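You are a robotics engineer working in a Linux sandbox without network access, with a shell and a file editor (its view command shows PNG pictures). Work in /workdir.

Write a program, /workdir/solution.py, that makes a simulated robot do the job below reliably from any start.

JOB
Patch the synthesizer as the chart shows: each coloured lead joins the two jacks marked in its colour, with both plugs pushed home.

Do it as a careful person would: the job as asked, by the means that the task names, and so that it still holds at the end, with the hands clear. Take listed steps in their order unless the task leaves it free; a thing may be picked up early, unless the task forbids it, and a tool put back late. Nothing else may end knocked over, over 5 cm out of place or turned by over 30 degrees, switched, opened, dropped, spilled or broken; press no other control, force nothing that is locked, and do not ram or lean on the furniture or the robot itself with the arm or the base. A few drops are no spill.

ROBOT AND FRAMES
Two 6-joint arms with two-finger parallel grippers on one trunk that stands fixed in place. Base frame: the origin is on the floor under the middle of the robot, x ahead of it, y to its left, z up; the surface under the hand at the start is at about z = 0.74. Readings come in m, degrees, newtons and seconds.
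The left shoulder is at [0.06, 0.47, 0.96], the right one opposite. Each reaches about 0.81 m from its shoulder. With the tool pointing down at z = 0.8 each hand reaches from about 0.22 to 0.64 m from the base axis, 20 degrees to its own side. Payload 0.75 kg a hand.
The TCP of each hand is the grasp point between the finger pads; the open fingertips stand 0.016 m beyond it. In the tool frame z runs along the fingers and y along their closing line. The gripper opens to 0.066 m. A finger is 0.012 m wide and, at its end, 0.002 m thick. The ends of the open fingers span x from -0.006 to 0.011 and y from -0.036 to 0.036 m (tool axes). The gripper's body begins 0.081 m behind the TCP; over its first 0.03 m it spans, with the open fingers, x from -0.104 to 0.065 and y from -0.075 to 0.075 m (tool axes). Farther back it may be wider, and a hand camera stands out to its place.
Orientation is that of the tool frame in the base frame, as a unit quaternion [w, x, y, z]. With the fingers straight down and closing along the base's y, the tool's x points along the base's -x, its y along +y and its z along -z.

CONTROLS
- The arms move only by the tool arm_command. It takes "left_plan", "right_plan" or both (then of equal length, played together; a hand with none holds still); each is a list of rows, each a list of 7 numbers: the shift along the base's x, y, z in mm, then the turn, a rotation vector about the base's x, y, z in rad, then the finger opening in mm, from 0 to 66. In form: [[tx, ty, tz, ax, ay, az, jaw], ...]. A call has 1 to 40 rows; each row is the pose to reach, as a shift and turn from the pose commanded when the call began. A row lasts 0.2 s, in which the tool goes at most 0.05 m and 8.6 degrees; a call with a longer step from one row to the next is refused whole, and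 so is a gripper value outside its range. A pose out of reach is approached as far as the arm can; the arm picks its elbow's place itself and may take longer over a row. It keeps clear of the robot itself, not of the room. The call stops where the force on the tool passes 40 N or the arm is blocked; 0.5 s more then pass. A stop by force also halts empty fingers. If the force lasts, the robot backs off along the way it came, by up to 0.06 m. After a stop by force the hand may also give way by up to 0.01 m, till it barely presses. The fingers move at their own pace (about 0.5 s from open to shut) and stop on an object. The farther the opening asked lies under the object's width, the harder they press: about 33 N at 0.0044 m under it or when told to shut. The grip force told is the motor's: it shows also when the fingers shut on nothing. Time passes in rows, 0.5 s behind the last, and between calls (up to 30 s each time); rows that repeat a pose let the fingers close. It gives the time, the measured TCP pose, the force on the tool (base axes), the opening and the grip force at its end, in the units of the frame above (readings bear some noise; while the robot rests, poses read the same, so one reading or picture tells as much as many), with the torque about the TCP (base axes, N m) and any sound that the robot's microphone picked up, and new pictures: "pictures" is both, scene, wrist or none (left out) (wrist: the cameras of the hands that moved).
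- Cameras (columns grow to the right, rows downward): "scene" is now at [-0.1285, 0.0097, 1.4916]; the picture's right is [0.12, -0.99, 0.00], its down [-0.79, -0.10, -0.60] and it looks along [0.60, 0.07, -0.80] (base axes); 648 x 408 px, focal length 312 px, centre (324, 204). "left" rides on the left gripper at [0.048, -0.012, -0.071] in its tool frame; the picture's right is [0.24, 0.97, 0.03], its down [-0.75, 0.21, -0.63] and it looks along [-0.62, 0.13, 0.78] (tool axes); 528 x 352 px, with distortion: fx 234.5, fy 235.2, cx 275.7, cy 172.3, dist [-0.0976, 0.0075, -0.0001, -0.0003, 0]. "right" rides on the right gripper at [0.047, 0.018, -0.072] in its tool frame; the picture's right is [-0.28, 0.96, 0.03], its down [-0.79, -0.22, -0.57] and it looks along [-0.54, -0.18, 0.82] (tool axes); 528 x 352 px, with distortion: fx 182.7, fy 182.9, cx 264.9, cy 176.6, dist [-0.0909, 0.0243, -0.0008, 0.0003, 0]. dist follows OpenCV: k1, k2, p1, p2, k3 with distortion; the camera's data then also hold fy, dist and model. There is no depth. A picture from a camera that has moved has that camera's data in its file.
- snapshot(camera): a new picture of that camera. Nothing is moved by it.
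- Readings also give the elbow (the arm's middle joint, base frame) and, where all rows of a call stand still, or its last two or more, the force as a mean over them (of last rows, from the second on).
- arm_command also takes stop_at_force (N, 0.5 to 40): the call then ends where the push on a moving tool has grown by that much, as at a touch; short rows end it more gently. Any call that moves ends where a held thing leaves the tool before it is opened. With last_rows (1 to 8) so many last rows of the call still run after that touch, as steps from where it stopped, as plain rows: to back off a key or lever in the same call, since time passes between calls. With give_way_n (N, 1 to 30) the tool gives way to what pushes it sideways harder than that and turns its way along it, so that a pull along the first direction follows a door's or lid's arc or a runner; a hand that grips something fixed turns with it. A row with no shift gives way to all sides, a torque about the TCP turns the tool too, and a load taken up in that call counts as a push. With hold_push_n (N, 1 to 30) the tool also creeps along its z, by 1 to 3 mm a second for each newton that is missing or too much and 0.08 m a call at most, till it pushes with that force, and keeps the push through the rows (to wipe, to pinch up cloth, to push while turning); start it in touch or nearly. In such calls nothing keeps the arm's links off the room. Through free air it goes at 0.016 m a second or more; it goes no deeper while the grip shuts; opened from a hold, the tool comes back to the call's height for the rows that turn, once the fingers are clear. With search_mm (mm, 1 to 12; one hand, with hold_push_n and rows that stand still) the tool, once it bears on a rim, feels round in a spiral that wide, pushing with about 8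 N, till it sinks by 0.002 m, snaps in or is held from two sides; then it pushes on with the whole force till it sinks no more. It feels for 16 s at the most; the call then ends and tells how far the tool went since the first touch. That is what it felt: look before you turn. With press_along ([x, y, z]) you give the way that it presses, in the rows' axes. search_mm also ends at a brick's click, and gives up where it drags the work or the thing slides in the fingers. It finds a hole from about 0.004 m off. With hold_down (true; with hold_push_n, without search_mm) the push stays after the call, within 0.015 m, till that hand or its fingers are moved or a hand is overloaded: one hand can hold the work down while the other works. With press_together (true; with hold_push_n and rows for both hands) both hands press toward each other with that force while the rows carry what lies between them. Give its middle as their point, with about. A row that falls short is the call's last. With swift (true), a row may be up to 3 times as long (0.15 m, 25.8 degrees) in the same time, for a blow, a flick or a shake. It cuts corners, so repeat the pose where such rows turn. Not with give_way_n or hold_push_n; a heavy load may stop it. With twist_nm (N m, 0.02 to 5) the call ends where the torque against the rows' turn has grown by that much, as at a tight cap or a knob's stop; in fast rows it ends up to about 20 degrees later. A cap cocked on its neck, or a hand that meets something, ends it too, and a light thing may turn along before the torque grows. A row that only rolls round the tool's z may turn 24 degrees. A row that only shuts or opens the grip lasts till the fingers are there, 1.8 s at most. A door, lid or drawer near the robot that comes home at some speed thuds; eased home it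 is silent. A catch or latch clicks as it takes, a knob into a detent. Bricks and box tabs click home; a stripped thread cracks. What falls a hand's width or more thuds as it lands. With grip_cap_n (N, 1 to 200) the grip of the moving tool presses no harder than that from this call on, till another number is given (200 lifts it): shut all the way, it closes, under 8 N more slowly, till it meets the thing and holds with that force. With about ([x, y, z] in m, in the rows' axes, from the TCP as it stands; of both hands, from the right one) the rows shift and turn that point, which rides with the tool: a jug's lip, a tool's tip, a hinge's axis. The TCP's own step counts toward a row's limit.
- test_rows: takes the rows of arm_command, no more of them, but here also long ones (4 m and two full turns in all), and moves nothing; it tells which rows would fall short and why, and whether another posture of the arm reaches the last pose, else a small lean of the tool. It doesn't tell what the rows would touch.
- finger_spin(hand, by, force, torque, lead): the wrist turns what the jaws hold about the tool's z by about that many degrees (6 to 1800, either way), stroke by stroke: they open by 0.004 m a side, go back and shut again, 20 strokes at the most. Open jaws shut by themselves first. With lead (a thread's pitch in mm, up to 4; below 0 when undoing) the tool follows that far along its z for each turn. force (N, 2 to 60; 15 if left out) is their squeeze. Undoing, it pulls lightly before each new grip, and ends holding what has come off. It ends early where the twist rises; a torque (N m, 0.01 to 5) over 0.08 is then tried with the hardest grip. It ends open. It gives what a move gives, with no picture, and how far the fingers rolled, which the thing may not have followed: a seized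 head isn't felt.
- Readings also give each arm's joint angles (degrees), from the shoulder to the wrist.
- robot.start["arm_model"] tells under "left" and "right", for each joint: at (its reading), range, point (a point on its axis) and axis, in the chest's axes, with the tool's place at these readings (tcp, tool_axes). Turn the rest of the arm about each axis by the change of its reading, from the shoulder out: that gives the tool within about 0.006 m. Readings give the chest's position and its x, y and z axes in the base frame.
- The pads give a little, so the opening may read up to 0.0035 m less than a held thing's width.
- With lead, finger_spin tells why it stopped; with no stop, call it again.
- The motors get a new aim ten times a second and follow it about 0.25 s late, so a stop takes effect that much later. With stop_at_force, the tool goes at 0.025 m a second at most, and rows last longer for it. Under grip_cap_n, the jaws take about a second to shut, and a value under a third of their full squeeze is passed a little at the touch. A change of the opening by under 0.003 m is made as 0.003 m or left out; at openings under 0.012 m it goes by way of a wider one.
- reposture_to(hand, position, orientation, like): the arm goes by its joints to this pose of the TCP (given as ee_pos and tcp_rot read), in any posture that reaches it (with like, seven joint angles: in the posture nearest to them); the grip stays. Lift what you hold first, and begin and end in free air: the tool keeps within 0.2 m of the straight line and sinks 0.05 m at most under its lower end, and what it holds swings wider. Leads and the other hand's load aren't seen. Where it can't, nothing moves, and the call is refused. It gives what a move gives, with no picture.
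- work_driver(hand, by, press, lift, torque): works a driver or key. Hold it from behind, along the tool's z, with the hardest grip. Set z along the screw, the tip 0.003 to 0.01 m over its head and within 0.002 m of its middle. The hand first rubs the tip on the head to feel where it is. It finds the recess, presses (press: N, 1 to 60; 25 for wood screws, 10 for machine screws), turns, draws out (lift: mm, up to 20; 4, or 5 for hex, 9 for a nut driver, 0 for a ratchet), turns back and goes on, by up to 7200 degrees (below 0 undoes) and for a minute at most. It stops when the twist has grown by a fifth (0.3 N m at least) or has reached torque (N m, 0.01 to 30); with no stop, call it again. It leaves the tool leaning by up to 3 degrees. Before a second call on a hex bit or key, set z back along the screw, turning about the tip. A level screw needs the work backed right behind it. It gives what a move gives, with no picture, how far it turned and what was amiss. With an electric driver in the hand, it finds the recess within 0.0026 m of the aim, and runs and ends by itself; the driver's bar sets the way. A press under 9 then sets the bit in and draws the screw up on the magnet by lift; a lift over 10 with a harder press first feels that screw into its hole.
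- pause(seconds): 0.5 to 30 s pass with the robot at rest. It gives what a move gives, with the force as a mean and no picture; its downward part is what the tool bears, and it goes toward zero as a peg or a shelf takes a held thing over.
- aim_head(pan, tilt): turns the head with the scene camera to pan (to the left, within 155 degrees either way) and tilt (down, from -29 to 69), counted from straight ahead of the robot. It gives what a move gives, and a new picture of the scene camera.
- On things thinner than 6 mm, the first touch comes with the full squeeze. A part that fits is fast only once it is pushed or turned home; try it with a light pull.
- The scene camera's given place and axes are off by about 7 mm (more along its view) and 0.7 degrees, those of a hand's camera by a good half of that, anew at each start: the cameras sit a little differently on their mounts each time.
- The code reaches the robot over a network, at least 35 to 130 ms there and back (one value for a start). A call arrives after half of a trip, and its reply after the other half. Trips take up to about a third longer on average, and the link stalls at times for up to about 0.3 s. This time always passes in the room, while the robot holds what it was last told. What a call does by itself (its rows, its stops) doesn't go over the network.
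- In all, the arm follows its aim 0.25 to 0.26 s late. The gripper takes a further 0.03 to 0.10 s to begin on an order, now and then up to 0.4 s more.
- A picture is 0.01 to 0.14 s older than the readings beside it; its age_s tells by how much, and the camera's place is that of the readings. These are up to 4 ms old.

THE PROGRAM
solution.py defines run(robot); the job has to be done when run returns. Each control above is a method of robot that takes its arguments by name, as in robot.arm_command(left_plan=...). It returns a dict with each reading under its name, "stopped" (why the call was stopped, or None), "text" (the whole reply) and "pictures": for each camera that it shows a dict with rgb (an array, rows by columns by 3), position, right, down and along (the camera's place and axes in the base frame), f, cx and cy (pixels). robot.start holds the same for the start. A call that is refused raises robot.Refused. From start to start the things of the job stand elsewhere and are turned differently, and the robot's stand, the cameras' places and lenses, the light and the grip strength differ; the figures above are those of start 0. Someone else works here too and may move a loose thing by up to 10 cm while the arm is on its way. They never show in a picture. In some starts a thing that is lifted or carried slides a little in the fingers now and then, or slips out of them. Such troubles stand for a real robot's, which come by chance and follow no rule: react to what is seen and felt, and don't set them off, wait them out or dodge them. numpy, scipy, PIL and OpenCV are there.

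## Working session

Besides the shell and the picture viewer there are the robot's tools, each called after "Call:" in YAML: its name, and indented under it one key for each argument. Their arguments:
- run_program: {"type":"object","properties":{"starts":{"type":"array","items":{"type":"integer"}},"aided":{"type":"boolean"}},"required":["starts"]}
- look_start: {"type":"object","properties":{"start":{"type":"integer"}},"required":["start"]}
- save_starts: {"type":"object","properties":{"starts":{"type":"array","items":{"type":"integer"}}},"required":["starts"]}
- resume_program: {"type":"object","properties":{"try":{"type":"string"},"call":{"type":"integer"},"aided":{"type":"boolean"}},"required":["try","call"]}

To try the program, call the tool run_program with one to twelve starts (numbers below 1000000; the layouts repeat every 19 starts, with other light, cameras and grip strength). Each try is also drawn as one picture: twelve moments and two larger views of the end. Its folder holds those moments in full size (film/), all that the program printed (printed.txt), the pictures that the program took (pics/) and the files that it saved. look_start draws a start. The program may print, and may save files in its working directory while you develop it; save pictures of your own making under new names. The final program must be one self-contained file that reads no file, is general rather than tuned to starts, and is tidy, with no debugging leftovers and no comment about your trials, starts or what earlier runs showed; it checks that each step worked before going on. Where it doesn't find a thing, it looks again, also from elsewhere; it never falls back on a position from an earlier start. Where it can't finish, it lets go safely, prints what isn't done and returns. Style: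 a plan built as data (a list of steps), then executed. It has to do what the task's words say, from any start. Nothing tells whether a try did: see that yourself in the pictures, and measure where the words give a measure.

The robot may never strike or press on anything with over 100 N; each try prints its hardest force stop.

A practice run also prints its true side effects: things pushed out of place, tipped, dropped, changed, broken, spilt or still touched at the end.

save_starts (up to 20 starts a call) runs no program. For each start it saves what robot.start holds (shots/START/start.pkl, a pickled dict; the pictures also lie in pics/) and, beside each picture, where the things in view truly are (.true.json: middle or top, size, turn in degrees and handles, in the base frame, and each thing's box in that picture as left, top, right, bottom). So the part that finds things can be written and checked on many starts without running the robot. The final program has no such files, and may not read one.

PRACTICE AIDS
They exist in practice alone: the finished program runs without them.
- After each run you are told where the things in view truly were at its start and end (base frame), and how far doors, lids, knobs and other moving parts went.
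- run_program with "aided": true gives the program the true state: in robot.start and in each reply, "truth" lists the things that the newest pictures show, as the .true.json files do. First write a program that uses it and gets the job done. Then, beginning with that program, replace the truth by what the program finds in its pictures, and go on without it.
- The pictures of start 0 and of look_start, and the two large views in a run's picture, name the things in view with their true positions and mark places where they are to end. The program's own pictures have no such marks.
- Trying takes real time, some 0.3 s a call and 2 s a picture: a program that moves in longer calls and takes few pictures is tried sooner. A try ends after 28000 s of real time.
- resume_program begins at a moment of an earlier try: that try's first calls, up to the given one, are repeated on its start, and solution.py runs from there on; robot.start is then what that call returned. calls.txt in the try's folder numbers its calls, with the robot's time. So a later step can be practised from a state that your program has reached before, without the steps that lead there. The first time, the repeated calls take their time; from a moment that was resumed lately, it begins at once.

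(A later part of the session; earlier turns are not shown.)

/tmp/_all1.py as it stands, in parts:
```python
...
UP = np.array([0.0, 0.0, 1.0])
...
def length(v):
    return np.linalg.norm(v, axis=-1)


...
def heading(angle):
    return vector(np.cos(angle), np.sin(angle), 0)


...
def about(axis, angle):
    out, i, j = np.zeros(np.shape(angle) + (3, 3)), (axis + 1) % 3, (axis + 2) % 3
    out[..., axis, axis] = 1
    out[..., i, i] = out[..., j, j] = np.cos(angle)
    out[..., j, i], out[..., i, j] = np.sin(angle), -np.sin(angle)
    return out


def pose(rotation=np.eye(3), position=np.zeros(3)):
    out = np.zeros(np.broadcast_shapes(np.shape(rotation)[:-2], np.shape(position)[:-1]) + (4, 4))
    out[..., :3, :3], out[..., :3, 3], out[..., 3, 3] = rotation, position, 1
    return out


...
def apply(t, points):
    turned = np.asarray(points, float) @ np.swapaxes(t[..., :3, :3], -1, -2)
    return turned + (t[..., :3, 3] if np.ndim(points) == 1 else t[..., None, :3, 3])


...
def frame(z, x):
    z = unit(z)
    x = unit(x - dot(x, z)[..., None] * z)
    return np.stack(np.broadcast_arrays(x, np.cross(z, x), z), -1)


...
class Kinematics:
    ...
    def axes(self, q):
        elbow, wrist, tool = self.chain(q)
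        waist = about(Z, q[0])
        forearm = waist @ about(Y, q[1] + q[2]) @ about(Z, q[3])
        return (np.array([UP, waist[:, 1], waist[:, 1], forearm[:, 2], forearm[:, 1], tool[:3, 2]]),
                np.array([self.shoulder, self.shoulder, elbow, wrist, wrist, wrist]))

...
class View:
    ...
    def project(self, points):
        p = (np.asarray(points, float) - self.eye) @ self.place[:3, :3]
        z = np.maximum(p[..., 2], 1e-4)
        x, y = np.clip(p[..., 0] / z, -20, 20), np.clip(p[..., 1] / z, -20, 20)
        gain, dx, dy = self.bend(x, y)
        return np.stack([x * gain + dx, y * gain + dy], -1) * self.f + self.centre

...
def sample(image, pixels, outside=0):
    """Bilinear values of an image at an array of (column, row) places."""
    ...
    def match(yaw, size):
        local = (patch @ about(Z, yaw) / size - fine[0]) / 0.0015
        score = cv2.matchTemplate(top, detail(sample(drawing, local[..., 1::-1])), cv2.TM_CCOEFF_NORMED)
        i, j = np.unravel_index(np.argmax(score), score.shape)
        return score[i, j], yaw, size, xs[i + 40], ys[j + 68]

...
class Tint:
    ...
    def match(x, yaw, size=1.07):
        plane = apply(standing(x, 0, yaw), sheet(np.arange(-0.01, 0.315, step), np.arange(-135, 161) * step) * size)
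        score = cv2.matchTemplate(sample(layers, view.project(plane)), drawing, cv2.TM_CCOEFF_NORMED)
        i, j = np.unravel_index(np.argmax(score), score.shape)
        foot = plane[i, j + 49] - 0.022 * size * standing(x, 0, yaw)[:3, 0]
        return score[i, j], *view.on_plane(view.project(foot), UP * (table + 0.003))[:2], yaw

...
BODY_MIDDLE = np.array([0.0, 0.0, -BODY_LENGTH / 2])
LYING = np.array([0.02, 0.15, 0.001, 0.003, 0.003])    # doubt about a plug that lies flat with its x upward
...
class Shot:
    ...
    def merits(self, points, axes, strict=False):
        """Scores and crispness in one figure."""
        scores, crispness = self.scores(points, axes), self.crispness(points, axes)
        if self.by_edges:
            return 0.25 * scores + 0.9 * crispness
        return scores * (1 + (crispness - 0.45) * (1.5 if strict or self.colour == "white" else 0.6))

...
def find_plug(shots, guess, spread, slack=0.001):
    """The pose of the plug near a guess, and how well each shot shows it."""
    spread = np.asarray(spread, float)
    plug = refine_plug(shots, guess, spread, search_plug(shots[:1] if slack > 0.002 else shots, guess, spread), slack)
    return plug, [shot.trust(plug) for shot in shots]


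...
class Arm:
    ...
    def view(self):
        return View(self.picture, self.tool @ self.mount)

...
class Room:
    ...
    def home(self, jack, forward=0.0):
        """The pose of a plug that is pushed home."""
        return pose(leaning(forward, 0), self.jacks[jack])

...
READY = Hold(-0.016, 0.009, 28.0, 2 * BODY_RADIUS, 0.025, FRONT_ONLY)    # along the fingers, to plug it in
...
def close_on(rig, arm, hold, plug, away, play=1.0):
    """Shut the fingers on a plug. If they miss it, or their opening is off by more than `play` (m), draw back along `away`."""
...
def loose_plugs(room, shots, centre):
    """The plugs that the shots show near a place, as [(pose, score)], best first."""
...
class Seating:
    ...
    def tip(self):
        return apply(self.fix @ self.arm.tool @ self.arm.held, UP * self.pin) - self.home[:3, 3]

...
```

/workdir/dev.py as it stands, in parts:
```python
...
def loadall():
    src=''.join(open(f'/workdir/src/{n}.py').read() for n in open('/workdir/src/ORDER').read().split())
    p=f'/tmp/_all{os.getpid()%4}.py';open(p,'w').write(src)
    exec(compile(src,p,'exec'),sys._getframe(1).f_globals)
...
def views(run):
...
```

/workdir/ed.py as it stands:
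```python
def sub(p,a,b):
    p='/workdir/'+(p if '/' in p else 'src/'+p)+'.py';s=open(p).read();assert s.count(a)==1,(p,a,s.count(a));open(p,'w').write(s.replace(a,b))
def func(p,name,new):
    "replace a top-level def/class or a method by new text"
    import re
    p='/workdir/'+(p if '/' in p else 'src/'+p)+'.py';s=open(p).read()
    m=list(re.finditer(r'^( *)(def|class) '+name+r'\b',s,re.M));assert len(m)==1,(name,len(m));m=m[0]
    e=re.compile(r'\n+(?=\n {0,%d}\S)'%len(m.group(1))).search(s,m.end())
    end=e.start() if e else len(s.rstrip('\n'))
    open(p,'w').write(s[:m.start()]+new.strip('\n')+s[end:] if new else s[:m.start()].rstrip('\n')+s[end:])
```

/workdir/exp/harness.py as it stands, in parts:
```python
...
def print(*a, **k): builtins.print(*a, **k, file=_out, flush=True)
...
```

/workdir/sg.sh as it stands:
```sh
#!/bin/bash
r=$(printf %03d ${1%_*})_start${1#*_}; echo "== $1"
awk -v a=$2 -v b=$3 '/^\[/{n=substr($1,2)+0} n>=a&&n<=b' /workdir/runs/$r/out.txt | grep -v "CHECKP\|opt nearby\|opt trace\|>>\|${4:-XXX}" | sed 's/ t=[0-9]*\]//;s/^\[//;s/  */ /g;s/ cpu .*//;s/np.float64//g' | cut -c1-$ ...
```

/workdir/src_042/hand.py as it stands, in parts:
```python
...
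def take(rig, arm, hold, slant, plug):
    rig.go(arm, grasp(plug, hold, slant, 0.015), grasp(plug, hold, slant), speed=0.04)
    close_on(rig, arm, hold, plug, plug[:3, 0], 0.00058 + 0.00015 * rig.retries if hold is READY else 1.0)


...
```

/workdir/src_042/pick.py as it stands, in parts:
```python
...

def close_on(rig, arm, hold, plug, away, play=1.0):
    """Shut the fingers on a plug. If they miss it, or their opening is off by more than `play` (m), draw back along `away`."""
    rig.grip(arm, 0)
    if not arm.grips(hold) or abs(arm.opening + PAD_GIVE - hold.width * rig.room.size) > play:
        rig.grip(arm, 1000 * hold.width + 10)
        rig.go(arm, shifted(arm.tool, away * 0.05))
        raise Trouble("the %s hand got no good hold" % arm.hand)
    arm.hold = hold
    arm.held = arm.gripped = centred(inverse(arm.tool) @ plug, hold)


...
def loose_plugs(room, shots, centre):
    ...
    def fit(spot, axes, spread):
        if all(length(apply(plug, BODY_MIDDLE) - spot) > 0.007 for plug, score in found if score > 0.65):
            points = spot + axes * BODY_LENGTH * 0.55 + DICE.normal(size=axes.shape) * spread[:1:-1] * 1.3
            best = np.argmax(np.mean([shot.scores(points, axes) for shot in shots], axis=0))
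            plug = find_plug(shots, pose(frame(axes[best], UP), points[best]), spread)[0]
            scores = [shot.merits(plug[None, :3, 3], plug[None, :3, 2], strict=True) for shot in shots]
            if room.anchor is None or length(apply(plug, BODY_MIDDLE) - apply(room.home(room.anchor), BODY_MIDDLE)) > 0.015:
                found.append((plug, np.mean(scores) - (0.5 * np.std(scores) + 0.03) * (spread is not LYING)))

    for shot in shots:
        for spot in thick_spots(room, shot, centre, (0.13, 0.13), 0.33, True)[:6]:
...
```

View /workdir/v/a.png

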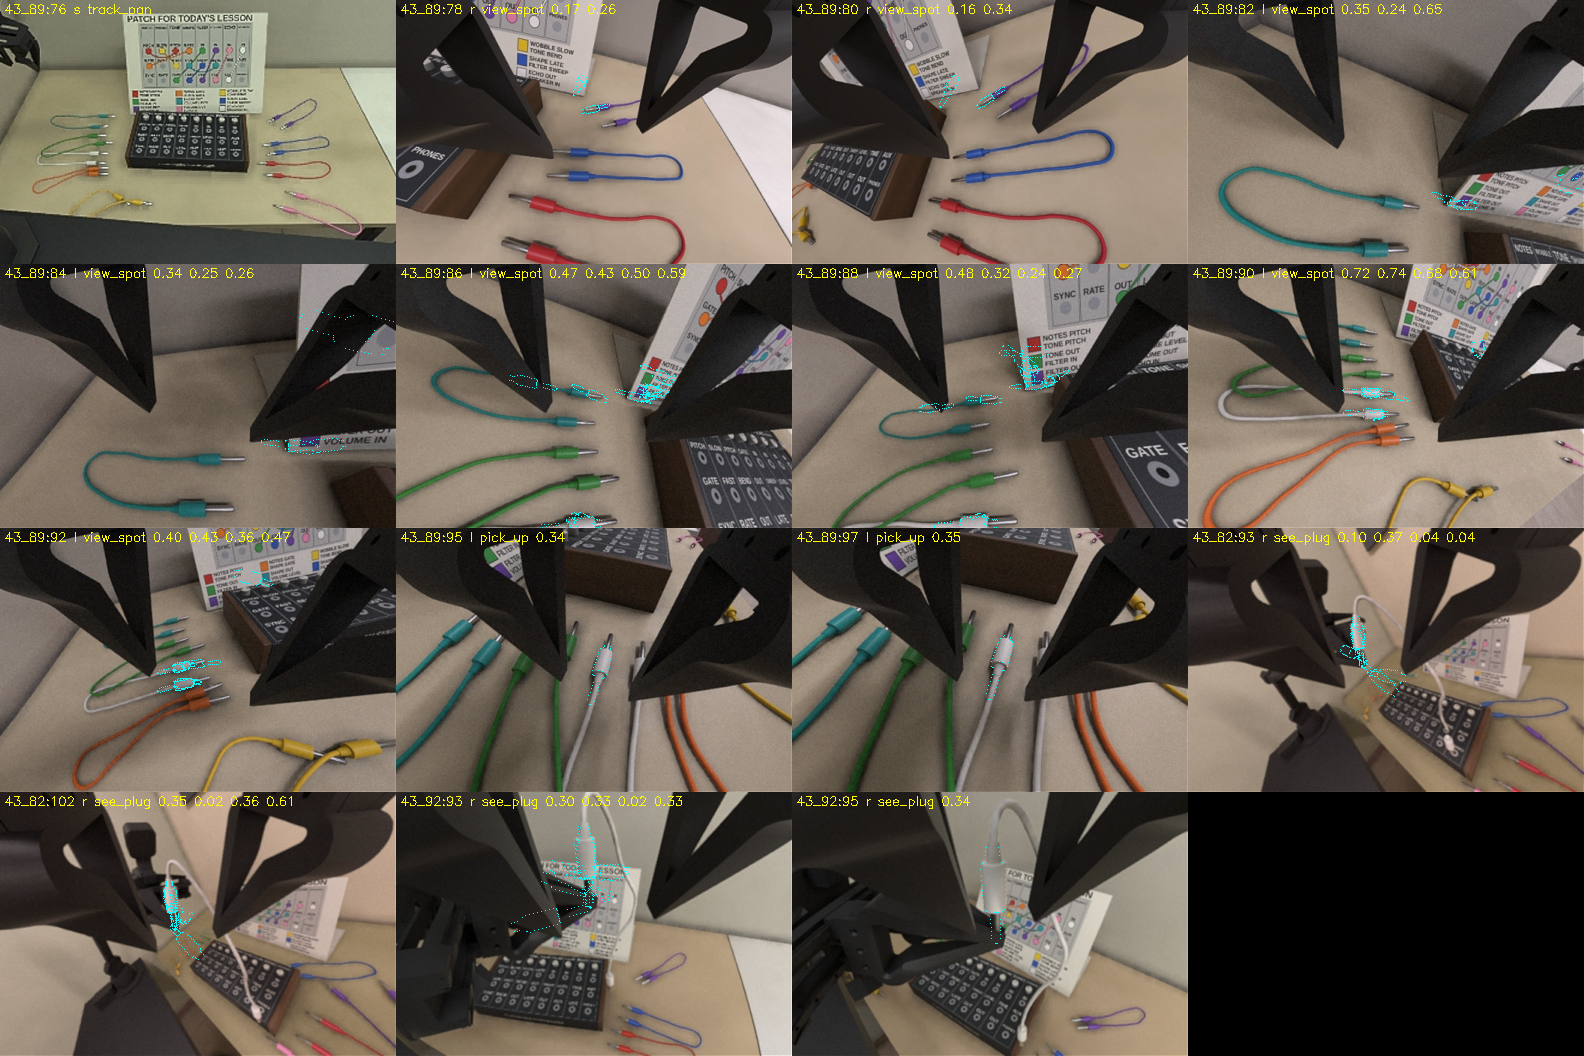

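```bash
cd /workdir && cat src/plug.py
```

```text
# A plug's frame has its origin in the body's front face and z toward the tip; nominal measures.
PIN_LENGTH, PIN_RADIUS, BODY_LENGTH, BODY_RADIUS, TAIL_LENGTH = 0.028, 0.003, 0.0255, 0.00665, 0.0365
CABLE_RADIUS, CABLE_LENGTH = 0.0021, 0.308
BODY_MIDDLE = np.array([0.0, 0.0, -BODY_LENGTH / 2])
LYING = np.array([0.02, 0.15, 0.001, 0.003, 0.003])    # doubt about a plug that lies flat with its x upward
SIDE, FRONT, REAR = 0, 1, -1
# What shows of a plug, told by the stretch that is left out. OWN is a hand's view of the plug whose body it holds.
WHOLE, BODY_ONLY, OWN, FRONT_ONLY, ENDS_ONLY = (0, 0), (0.013, 1), (0.001, 1), (-1, -0.007), (-0.022, -0.003)


def contour_marks():
    """Places on a plug's outline: (along the axis, radius, kind, sine of the angle round it, is coloured)."""
    marks = [(s, BODY_RADIUS, SIDE, 1, 1) for s in np.linspace(0.002 - BODY_LENGTH, -0.002, 8)]
    marks += [(-BODY_LENGTH - s, 0.00425 - 0.13 * s, SIDE, 1, 1) for s in (0.005, 0.007, 0.009)]
    marks += [(0, BODY_RADIUS, FRONT, sine, 1) for sine in (0.1, 0.3, 0.62, 0.72, 0.82)]
    marks += [(-BODY_LENGTH, BODY_RADIUS, REAR, sine, 1) for sine in (0.76, 0.84)]
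    marks += [(s, PIN_RADIUS, SIDE, 1, 0) for s in np.linspace(0.009, PIN_LENGTH - 0.003, 6)]
    marks += [(PIN_LENGTH, 0.0018, FRONT, sine, 0) for sine in (0.15, 0.45)]
    return np.vstack([marks, np.array(marks) * [1, 1, 1, -1, 1]])


MARKS = contour_marks()
COLOURED, TIP = MARKS[:, 4] > 0, MARKS[:, 0] == PIN_LENGTH
STRETCH = np.where(MARKS[:, 2] == SIDE, MARKS[:, 3], 0) + 3 * COLOURED    # the two sides and the ends, of pin and body
PINCHED = np.abs(MARKS[:, 0] + 0.01) < 0.009                         # hidden by the fingers that hold the body
SHADED = 0.8 * ((MARKS[:, 0] == 0) & (np.abs(MARKS[:, 3]) > 0.5))    # the front face may be too dark to show its colour


def outline(eye, points, axes, size, marks):
    """For plugs seen from `eye`: the marks' places and their outward directions across the line of sight."""
    along, radius, kind, sine = marks[:, 0] * size, marks[:, 1] * size, marks[:, 2], marks[:, 3]
    to_eye = eye - points
    height = np.sum(to_eye * axes, axis=1, keepdims=True)
    near = to_eye - height * axes
    distance = np.maximum(np.linalg.norm(near, axis=1, keepdims=True), 0.01)
    near = near / distance
    near_rim = (kind * (along - height) > 0) | ((along == 0) & (np.abs(sine) < 0.5))
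    cosine = np.where(kind == SIDE, radius / distance, np.sqrt(1 - sine ** 2) * np.where(near_rim, 1, -1))
    sine = np.sign(sine) * np.sqrt(1 - cosine ** 2)
    near, across, axes = near[:, None], np.cross(axes, near)[:, None], axes[:, None]
    radial = cosine[..., None] * near + sine[..., None] * across
    places = points[:, None] + along[:, None] * axes + radius[:, None] * radial
    sight = places - eye
    rim = unit(np.sum(sight * radial, -1, keepdims=True) * axes - np.sum(sight * axes, -1, keepdims=True) * radial)
    rim *= np.sign(np.sum(rim * axes, -1, keepdims=True)) * kind[:, None]
    return places, np.where((kind == SIDE)[:, None], radial, rim)


def varied(plug, changes):
    """Places and axes of a plug after (tilt to x, tilt to y, shift x, y, z) in its own frame, about its body."""
    tilt = length(changes[:, :2])[:, None]
    axes = np.hstack([changes[:, :2] * np.sinc(tilt / np.pi), np.cos(tilt)]) @ plug[:3, :3].T
    return apply(plug, changes[:, 2:] + BODY_MIDDLE) - axes * BODY_MIDDLE[2], axes


def varied_pose(plug, change):
    points, axes = varied(plug, change[None])
    return pose(frame(axes[0], plug[:3, 0]), points[0])


class Shot:
    """A view made ready for finding the plugs of one colour by the part of them that shows."""

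    def __init__(self, view, tint, colour, size, part=WHOLE, favour=1):
        self.view, self.tint, self.size, self.colour, self.part = view, tint, size, colour, part
        self.by_edges = colour == "white" and favour > 1 and part is not OWN    # in the air, white takes on the tint of the room
        self.plain = self.shows(MARKS[:, 0]) & ~(PINCHED & (part is OWN))
        self.image = cv2.GaussianBlur(view.rgb.astype(np.float32), (0, 0), 0.7)
        self.like = tint.likeness(self.image, colour, favour)
        self.layers = np.dstack([np.sqrt(self.image + 10), self.like])
        down, right = np.gradient(self.layers[..., :3], axis=(0, 1))
        energy = dot(right, right) + dot(down, down)
        self.grain = (np.dstack([dot(right, right) - dot(down, down), 2 * dot(right, down)])
                      / (0.7 * energy + 0.5 * cv2.GaussianBlur(energy, (0, 0), 1.5) + 0.05)[..., None])

    def shows(self, stations):
        return (stations <= self.part[0]) | (stations >= self.part[1])

    def scores(self, points, axes):
        """From 0 to 1: how much of each plug's outline is an edge, with the lead's colour inside the body."""
        def core(*stations):
            stations = np.array(stations)[self.shows(np.array(stations)), None] * self.size
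            return sample(self.like, self.view.project(points[:, None] + stations * axes[:, None])).mean(axis=1)

        some = np.nonzero(self.shows(MARKS[:, 0]))[0][1::2]
        places, outward = outline(self.view.eye, points, axes, self.size, MARKS[some])
        step = np.maximum(0.0016, 1.2 * length(points - self.view.eye) / self.view.f[0])[:, None, None]
        inner, outer = (sample(self.layers, self.view.project(places + way * step * outward)) for way in (-1, 1))
        contrast = np.sum((inner[..., :3] - outer[..., :3]) ** 2, axis=-1)
        contrast = contrast / (contrast + 0.7)
        border = contrast if self.colour == "white" else 0.25 * contrast + 0.75 * (1 - outer[..., 3])
        body = (np.maximum(inner[..., 3], SHADED[some]) * border)[:, COLOURED[some]].mean(axis=1)
        body = (0.75 * body + 0.25) * core(-0.033, -0.028, -0.02, -0.012, -0.005)
        if not self.shows(PIN_LENGTH):
            return body
        pin = 0.5 * contrast[:, ~(COLOURED | TIP)[some]].mean(axis=1) + 0.5 * contrast[:, TIP[some]].mean(axis=1)
        bare = 1 - 0.3 * core(0.012, 0.018, 0.024) * (self.colour != "white")
        return body * bare * (1 + (pin - 0.8) * (0.8 if self.part is FRONT_ONLY else 0.2))

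    def edginess(self, places, outward):
        """From -1 to 1: how exactly an edge runs through each place, across its outward direction."""
        pixels = self.view.project(places)
        right, down = np.moveaxis(unit(self.view.project(places + 0.001 * outward) - pixels), -1, 0)
        return dot(sample(self.grain, pixels), np.stack([right ** 2 - down ** 2, 2 * right * down], -1))

    def crispness(self, points, axes):
        """How exactly edges run along all stretches of each outline; about 0.45 at most by chance."""
        some = self.plain & (COLOURED | self.shows(PIN_LENGTH))
        along = self.edginess(*outline(self.view.eye, points, axes, self.size, MARKS[some]))
        stretches = [along[:, STRETCH[some] == stretch].mean(axis=1) for stretch in set(STRETCH[some])]
        return np.mean(stretches, axis=0) - 0.3 * np.std(stretches, axis=0)

    def merits(self, points, axes, strict=False):
        """Scores and crispness in one figure."""
        scores, crispness = self.scores(points, axes), self.crispness(points, axes)
        if self.by_edges:
            return 0.25 * scores + 0.9 * crispness
        return scores * (1 + (crispness - 0.45) * (1.5 if strict or self.colour == "white" else 0.6))

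    def trust(self, plug):
        """From 0 to 1: how surely the plug is there, by its colour or by its edges."""
        points, axes = plug[None, :3, 3], plug[None, :3, 2]
        return max(self.scores(points, axes)[0] * (0.45 if self.by_edges else 1), 2 * self.crispness(points, axes)[0] - 0.55)

    def edges(self, plug, reach):
        """Edges near the outline: places, outward directions, how far out each lies, a pixel's size there, trust."""
        places, outward = (a[0] for a in outline(self.view.eye, plug[None, :3, 3], plug[None, :3, 2], self.size, MARKS))
        pixels = self.view.project(places)
        normals = self.view.project(places + 0.001 * outward) - pixels
        scale = 0.001 / (np.linalg.norm(normals, axis=1) + 1e-6)
        offsets = np.arange(-14, 15) * 0.5
        lines = sample(np.dstack([self.image, self.like]), pixels[:, None] + offsets[:, None] * unit(normals)[:, None])
        slope = np.linalg.norm(lines[:, 5:-3, :3] - lines[:, 3:-5, :3], axis=-1)
        inner = np.maximum(lines[:, :-8, 3], SHADED[:, None])
        outer = lines[:, 8:, 3] * (0.3 if self.colour == "white" else 0.9)
        fitting = np.where(COLOURED[:, None], 1 if self.by_edges else inner * (1 - outer), 0.5)
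        peaks = (slope > np.roll(slope, 1, axis=1)) & (slope >= np.roll(slope, -1, axis=1))
        merit = peaks * fitting * slope ** 2 / (slope ** 2 + 100) * np.exp(-0.5 * (offsets[4:-4] / reach) ** 2)
        rows, best = np.arange(len(MARKS)), 1 + np.argmax(merit[:, 1:-1], axis=1)
        found = offsets[4 + best] + 0.5 * vertex(slope[rows, best - 1], slope[rows, best], slope[rows, best + 1])
        seen = self.view.inside(pixels, 5) & (self.view.depth(places) > 0.02) & self.plain
        return places, outward, found * scale, scale, merit[rows, best] * seen


def search_plug(shots, guess, spread):
    """The change to a guessed plug pose that best matches the shots; `spread` is the guess's doubt."""
    def merit(changes):
        return np.mean([shot.merits(*varied(guess, changes)) for shot in shots], axis=0) - 0.008 * length(changes / spread) ** 2

    eye, effort = apply(inverse(guess), shots[0].view.eye), 4 if shots[0].by_edges else 1
    changes = DICE.normal(size=(effort * (5000 if max(spread / [30, 30, 1, 1, 1]) > 0.01 else 1200), 5)) * spread * 1.3
    merits, step = merit(changes), np.minimum(spread, [0.15, 0.15, 0.002, 0.002, 0.002])
    for count, shrink in zip(effort * np.array([40, 30, 20, 14, 10, 6, 3, 2]), np.geomspace(0.8, 0.15, 8)):
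        moves = DICE.normal(size=(count, effort * 320 // count, 5)) * step * shrink
        changes = changes[np.argsort(-merits)[:count], None]
        moves[..., 2:] += unit(changes[..., 2:] - eye) * DICE.normal(size=moves[..., :1].shape) * min(spread[2:]) * shrink * 1.5
        moves[:, 0] = 0
        merits = merit((changes + moves).reshape(-1, 5)).reshape(count, -1)
        changes, merits = (changes + moves)[np.arange(count), merits.argmax(axis=1)], merits.max(axis=1)
    return changes[np.argmax(merits)]


def refine_plug(shots, guess, spread, change, slack=0.001):
    """Fit the outline to the edges. All shots but the first may be out of place by `slack`."""
    doubt = np.r_[spread, np.tile([0.25, slack, slack, slack], len(shots))]
    doubt[6:9] = 1e-6
    values = np.r_[change, np.zeros(4 * len(shots))]
    plug, shifts = varied_pose(guess, change), DICE.normal(size=(600, 3)) * 1.5
    for first, shot in zip(range(10, len(values), 4), shots[1:]):
        merit = shot.merits(plug[:3, 3] + shifts * slack, np.tile(plug[:3, 2], (len(shifts), 1))) - 0.015 * dot(shifts, shifts)
        values[first:first + 3] = shifts[np.argmax(merit)] * slack
    for reach in (3.0, 3.0, 2.0, 2.0, 1.3, 1.0, 1.0)[3 * shots[0].by_edges:]:
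        plug = varied_pose(guess, values[:5])
        axis = plug[:3, 2]
        spins = np.cross(axis, varied(guess, values[:5] + 1e-4 * np.eye(5)[:2])[1]) / 1e-4
        firmness, pull = np.diag(doubt ** -2.0), -values / doubt ** 2
        for first, shot in zip(range(5, len(values), 4), shots):
            shown = shifted(plug, values[first + 1:first + 4])
            places, outward, miss, scale, trust = shot.edges(shown, reach)
            slope = np.zeros((len(MARKS), len(values)))
            slope[:, :2], slope[:, 2:5] = np.cross(places - apply(shown, BODY_MIDDLE), outward) @ spins.T, outward @ guess[:3, :3]
            slope[:, first], slope[:, first + 1:first + 4] = scale * COLOURED, outward
            miss = miss - values[first] * slope[:, first]
            trust = trust * (COLOURED | TIP | (reach < 1.5) | (shot.part in (FRONT_ONLY, ENDS_ONLY)))
            weight = trust / (0.4 * scale) ** 2 / (1 + (miss / scale / (0.5 * reach)) ** 2)
            firmness, pull = firmness + slope.T * weight @ slope, pull + slope.T * weight @ miss
        values = values + np.linalg.solve(firmness, pull)
    return varied_pose(guess, values[:5])


def find_plug(shots, guess, spread, slack=0.001):
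    """The pose of the plug near a guess, and how well each shot shows it."""
    spread = np.asarray(spread, float)
    plug = refine_plug(shots, guess, spread, search_plug(shots[:1] if slack > 0.002 else shots, guess, spread), slack)
    return plug, [shot.trust(plug) for shot in shots]


def trace_cable(shot, points, way):
    """Shift, tilt and bend a row of points along `way` until the shot shows the cable there."""
    modes, spread = np.linspace(-1, 1, len(points))[:, None] ** np.arange(3)[:, None, None] * way, [0.028, 0.008, 0.003]

    def cost(v):
        places = points + np.tensordot(v, modes, 1)
        across = unit(np.cross(np.gradient(places, axis=1), places - shot.view.eye))
        edges = np.array([shot.edginess(places + side * CABLE_RADIUS * across, across).mean(axis=1) for side in (-1, 1)])
        core = sample(shot.like, shot.view.project(places)).mean(axis=1)
        crispness = (edges.min(axis=0) + edges.mean(axis=0)) / 2
        return 0.015 * length(v / spread) ** 2 - crispness - (core - crispness) * (0.2 if shot.by_edges else 0.6)

    values, least = minimise(cost, np.zeros(3), spread, 12000, 10)
    return points + np.tensordot(values, modes, 1), -least
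```

```bash
cd /workdir && cat > e1.py <<'E'
from ed import *
sub('pick','''            plug = find_plug(shots, pose(frame(axes[best], UP), points[best]), spread)[0]
            scores = [shot.merits(plug[None, :3, 3], plug[None, :3, 2], strict=True) for shot in shots]
            if room.anchor is None or length(apply(plug, BODY_MIDDLE) - apply(room.home(room.anchor), BODY_MIDDLE)) > 0.015:
                found.append((plug, np.mean(scores) - (0.5 * np.std(scores) + 0.03) * (spread is not LYING)))
''','''            plug = find_plug(shots, pose(frame(axes[best], UP), points[best]), spread)[0]
            for plug in plug, find_plug(shots, plug @ pose(about(X, np.pi), 2 * BODY_MIDDLE * room.size), spread)[0]:
                scores = [shot.merits(plug[None, :3, 3], plug[None, :3, 2], strict=True) + 0.2 * min(shot.trailing(plug), 0) for shot in shots]
                if room.anchor is None or length(apply(plug, BODY_MIDDLE) - apply(room.home(room.anchor), BODY_MIDDLE)) > 0.015:
                    found.append((plug, np.mean(scores) - (0.5 * np.std(scores) + 0.03) * (spread is not LYING)))
''')
sub('plug','''    def edges(self, plug, reach):''','''    def trailing(self, plug):
        """From -1 to 1: how much more of the lead's colour shows behind the plug's tail than beyond its tip."""
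        fans = np.multiply.outer(np.outer([-1, 1], [0.047, 0.052, 0.057]), heading(np.linspace(-0.1, 0.1, 7))[:, ::-1])
        behind, beyond = sample(self.like, self.view.project(apply(plug, (BODY_MIDDLE + fans) * self.size))).max(axis=2).mean(axis=1)
        return behind - beyond

    def edges(self, plug, reach):''')
sub('pick','def close_on(rig, arm, hold, plug, away, play=1.0):','def close_on(rig, arm, hold, plug, away, play=0.0025):')
sub('hand','if hold is READY else 1.0)','if hold is READY else 0.0025)')
E
python e1.py; cat > p4.py <<'E'
from dev import *; loadall(); import re,time
for run in sys.argv[2:]:
    shot,V,F,rig=views(run);d='runs/%03d_start%s'%(int(run.split('_')[0]),run.split('_')[1])
    for line in open(d+'/out.txt'):
        m=re.match(r"\[(\d+) .*loose \[\('(\S+) (\S+) (\S+)', np.float64\((\S+?)\)",line)
        if not m: continue
        n=int(m[1]);ns=sorted(k for k in V if k<=n)[-2:]
        if sys.argv[1]!='all' and V[n]['colour']!=sys.argv[1]: continue
        shots=[shot(k,favour=1) for k in ns];c=np.array([float(m[i]) for i in (2,3,4)])/1e3
        t=time.time();r=loose_plugs(rig.room,shots,c)
        print(run,n,V[n]['colour'],m[2],m[3],m[5],'->',[('%.0f %.0f'%tuple(p[:2,3]*1e3),'ay %.1f'%p[1,2],'%.2f'%s,'tr %.1f %.1f'%tuple(x.trailing(p) for x in shots)) for p,s in r[:2]],'%.0fs'%(time.time()-t),flush=True)
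E
(python p4.py white 43_89 43_76 43_78 43_80 43_81 43_82 > o1.txt &  python p4.py white 43_83 43_85 43_87 43_90 43_92 43_94 > o2.txt; wait; cat o1.txt o2.txt | tr -d "'"); grep -h "grip . 0 " runs/043_*/out.txt | awk '{print $6}' | sort -n | awk '{h[int($1*2)/2]++} END{for(k in h) print k,h[k]}' | sort -n | tr '\n' ';'
```

```text
43_89 92 white 418 385 0.59 -> [(384 356, ay -1.0, 0.65, tr 0.6 0.4), (420 360, ay -1.0, 0.61, tr -0.0 0.4)] 7s
43_76 84 white 624 -96 0.43 -> [(723 -34, ay -1.0, 0.50, tr 0.0 0.1)] 5s
43_76 88 white 615 -82 0.41 -> [] 5s
43_76 96 white 511 339 0.94 -> [(511 340, ay -1.0, 1.00, tr 0.9 0.9)] 0s
43_78 84 white 404 419 0.99 -> [(404 419, ay -1.0, 1.00, tr 0.9 0.8), (458 399, ay -1.0, 0.76, tr 0.8 0.7)] 3s
43_80 80 white 481 297 0.67 -> [(481 297, ay -1.0, 0.72, tr -0.0 -0.0), (504 309, ay -1.0, 0.66, tr 0.9 0.7)] 3s
43_81 80 white 367 281 0.71 -> [(367 280, ay -0.9, 0.70, tr 0.8 0.6), (465 240, ay -1.0, 0.49, tr 0.9 0.7)] 2s
43_82 80 white 506 289 0.87 -> [(470 289, ay -1.0, 0.98, tr 0.9 0.8), (506 290, ay -1.0, 0.89, tr 0.9 0.7)] 3s
43_83 92 white 445 376 0.94 -> [(445 377, ay -1.0, 0.94, tr 0.9 0.7), (481 373, ay -1.0, 0.83, tr 0.7 0.5)] 3s
43_85 96 white 487 314 0.81 -> [(487 314, ay -1.0, 0.78, tr 0.9 0.8), (524 314, ay -1.0, 0.59, tr 0.7 0.6)] 2s
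43_87 84 white 356 291 1.02 -> [(356 291, ay -1.0, 1.05, tr 0.9 0.9), (391 291, ay -1.0, 1.02, tr 0.9 0.8)] 4s
43_90 80 white 484 241 0.74 -> [(484 240, ay -1.0, 0.75, tr 0.9 0.9), (544 330, ay -0.9, 0.72, tr 0.4 0.2)] 3s
43_92 80 white 441 327 0.95 -> [(441 328, ay -1.0, 0.97, tr 0.9 0.8), (373 303, ay -1.0, 0.86, tr 0.9 0.9)] 2s
43_94 92 white 423 388 1.02 -> [(423 388, ay -1.0, 1.06, tr 0.9 0.9)] 1s
0 1;0.5 3;1 16;1.5 40;2 35;2.5 13;3 4;4 3;4.5 94;5 50;5.5 15;11.5 23;12 87;12.5 50;13 16;13.5 52;
```

```bash
cd /workdir && for f in runs/043_*/out.txt; do awk '/\] [A-Z_]+( |$)/{a=$3} /grip . 0 /{if($6>2.4&&$6<4.5) print a,$6}' $f; done | sort | tr '\n' ';'; W=150 ./sg.sh 43_94 1253 1354 "mv \|opt \|fit \|@ dry\|rings"
```

```text
CATCH_OTHER_END 2.5;CATCH_OTHER_END 2.6;CATCH_OTHER_END 2.6;CATCH_OTHER_END 2.7;CATCH_OTHER_END 2.7;CATCH_OTHER_END 2.9;CATCH_OTHER_END 2.9;CATCH_OTHER_END 2.9;CATCH_OTHER_END 2.9;CATCH_OTHER_END 3.1;CATCH_OTHER_END 3.1;CATCH_OTHER_END 3.4;CATCH_OTHER_END 3.4;CATCH_OTHER_END 4.2;CATCH_OTHER_END 4.2;CATCH_OTHER_END 4.4;HANG_ANEW 2.9;HANG_ANEW 2.9;TAKE_CABLE 2.5;TAKE_CABLE 2.7;== 43_94
1253 grip r 0 2.7 F -3 -9 2
1253 closed held -16.9 0.0 1.9 phi 72.7
1253 PLUG_IN left red 2
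1257 held firm 6.9 -0.1 25.3 lat 0.3 slid 0.0 0.87
1261 aim held 6.9 -0.1 25.3 phi 24.4 fix 0.5 -0.0 0.3 tip 0.7 0.5 9.6
1263 @ dip -0.5 -0.2 -1.9 F 1 -0 2
1264 @ press 6.0 () -1.6 -0.4 -3.5 lean -0.1 0.0 F -3 1 2
1265 @ deep -2.7 -0.1 -9.7 9.0
1265 @ press 9.0 () -2.7 -0.1 -9.7 lean -0.3 0.0 F 3 -1 8
1266 @ deep -1.8 0.3 -15.8 14.0
1266 @ press 14.0 () -1.8 0.3 -15.8 lean -0.3 0.1 F 3 -1 12
1267 @ press 14.0 (0.0,) -1.1 0.3 -18.6 lean 0.1 0.0 F 2 0 20
1268 @ press 14.0 (0.0,) -1.1 0.2 -18.9 lean 0.0 -0.0 F -6 4 20
1269 @ press 18.0 (0.0,) -0.0 0.0 -19.6 lean 0.2 0.2 F 3 -1 24
1270 @ press 22.0 (0.0,) -0.0 0.3 -21.3 lean 0.1 0.2 F 3 -1 27
1271 @ press 26.0 (0.0,) -1.2 0.2 -24.1 lean 0.1 0.3 F 2 -1 28
1272 @ press 26.0 (0.0,) -1.2 0.3 -26.0 lean -0.1 0.2 F -8 4 29
1273 @ press 27.295928608733337 ((0.0),) -1.5 0.6 -28.7 lean -0.2 0.3 F -1 2 30
1274 @ press 27.295928608733337 ((0.0),) -1.5 0.6 -30.0 lean -0.2 0.3 F 0 1 32
1275 @ press 26.87710691515539 ((0.0),) -1.5 0.5 -30.4 lean -0.2 0.2 F -0 2 34
1276 @ press 24.718359865534264 ((0.015),) -0.7 0.4 -30.8 lean 0.1 0.4 F -1 0 30
1277 @ press 26.993454483010336 ((0.03),) -1.4 0.7 -32.5 lean -0.2 0.6 F 9 -5 25
1278 @ press 28.718359865534264 ((0.03),) -1.5 0.9 -33.6 lean -0.3 0.6 F 6 -3 32
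1279 @ press 0.0 () -1.4 0.4 -33.5 lean -0.1 0.5 F 4 -2 3
1280 @ standing -0.4 -0.1 4.0 0.77
NOT SNAPPED
1281 @ standing -0.4 -0.1 4.0 0.78
1282 grip l 23 23.1 F 0 0 2
1284 grip l 0 12.2 F 0 -0 0
1284 closed held 7.1 0.0 21.6 phi 24.0
1285 @ press -10 (0.02,) -0.2 -0.1 -23.3 lean 0.2 -0.3 F -9 3 -4
1286 @ press -13 (0.02,) 0.3 -0.2 -20.1 lean 0.4 0.0 F -10 5 -13
1287 @ press -16 (0.02,) 0.9 0.0 -16.0 lean 0.6 0.0 F -12 6 -9
1288 @ press -19 (0.02,) 2.0 0.2 -11.4 lean 0.5 0.1 F -11 6 -14
1289 pulled True
1293 SHOW_PLUG left red
1296 held see_slant 7.6 -0.1 23.2 lat 0.5 slid 1.2 0.87
1296 slant held 7.6 -0.1 23.2 phi 22.9 0.94
Trouble: the red plug does not go home
1296 RECOVER
1296 PLUG_IN left red 2
1300 held firm 7.8 -0.1 23.0 lat 0.6 slid 0.1 0.90
1320 @ brushed 23.0 2.0
1322 held firm 7.9 -0.6 22.9 lat -0.3 slid 0.1 0.86
1322 aim held 7.8 -0.1 23.0 phi 22.9 fix 0.2 0.0 0.1 tip -0.2 -0.3 7.9
1327 @ dip 2.1 0.6 -0.0 F -0 -0 4
1328 @ press 6.0 () -0.2 0.3 -1.9 lean -0.6 -0.0 F -1 0 2
1329 @ deep -1.8 0.1 -6.3 9.0
1329 @ press 9.0 () -1.8 0.1 -6.3 lean -0.4 -0.0 F 4 -2 4
1330 @ deep -2.3 -0.1 -16.6 14.0
1330 @ press 14.0 () -2.3 -0.1 -16.6 lean -1.0 -0.3 F -3 2 8
1331 @ press 14.0 (0.0,) -0.2 0.2 -19.5 lean -0.6 -0.2 F -1 2 21
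1332 @ press 14.0 (0.0,) 0.6 0.4 -20.9 lean -0.3 -0.1 F -3 3 22
1333 @ press 18.0 (0.0,) 0.9 0.2 -23.4 lean -0.3 -0.3 F -4 1 23
1334 @ press 18.0 (0.0,) 0.6 0.4 -27.3 lean -0.5 -0.1 F -3 2 21
1335 @ press 18.0 (0.0,) 1.5 0.7 -29.1 lean 0.0 0.1 F -4 2 25
1336 @ press 22.0 (0.0,) 1.2 0.5 -29.8 lean -0.1 -0.0 F -8 4 28
1337 @ press 23.0 ((0.0),) 1.2 0.6 -30.4 lean -0.4 0.1 F -10 6 28
1338 @ press 23.0 ((0.015),) 1.5 0.7 -31.2 lean -0.2 0.4 F 0 -1 22
1339 @ press 0.0 () 1.4 0.3 -31.2 lean -0.2 0.2 F -1 0 1
1340 @ standing 0.1 0.3 9.4 0.79
NOT SNAPPED
1341 @ standing 0.2 0.3 9.4 0.77
1342 grip l 23 22.7 F 0 -2 0
1344 grip l 0 12.2 F 7 -4 -0
1344 closed held 8.6 0.0 22.5 phi 22.9
1345 @ press -10 (0.02,) 0.7 -0.2 -15.8 lean 0.4 0.2 F -11 5 -6
1346 @ press -13 (0.02,) 1.6 0.0 -11.5 lean 0.5 0.3 F -10 5 -9
1347 pulled True
1351 SHOW_PLUG left red
1354 held see_slant 8.9 -0.0 23.4 lat 0.4 slid 0.5 0.91
1354 slant held 8.9 -0.0 23.4 phi 24.6 1.12
Trouble: the red plug does not go home
1354 RECOVER
 File "solution.py", line 2404, in main
 carry_out(rig, step)
 File "solution.py", line 2234, in carry_out
 action, *arguments = advance(rig, step, worker, jacks, failures)
 File "solution.py", line 2393, in advance
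 checkpoint((rig, PLAN)); return _advance(rig, step, *a)
 File "solution.py", line 2280, in checkpoint
 File "solution.py", line 2278, in _dumps
 b = io.BytesIO(); _Pickler(b).dump(o); return zlib.compress(b.getvalue(), 1)
 File "solution.py", line 2273, in persistent_id
 if isinstance(o, Hold): return next(n for n in ("BY_PIN", "BY_BODY", "READY", "BY_CABLE") if globals()[n] is o)
StopIteration
```

```bash
cd /workdir && python vw.py 3 1 43_94:1258-1345
```

```text
(no output)
```

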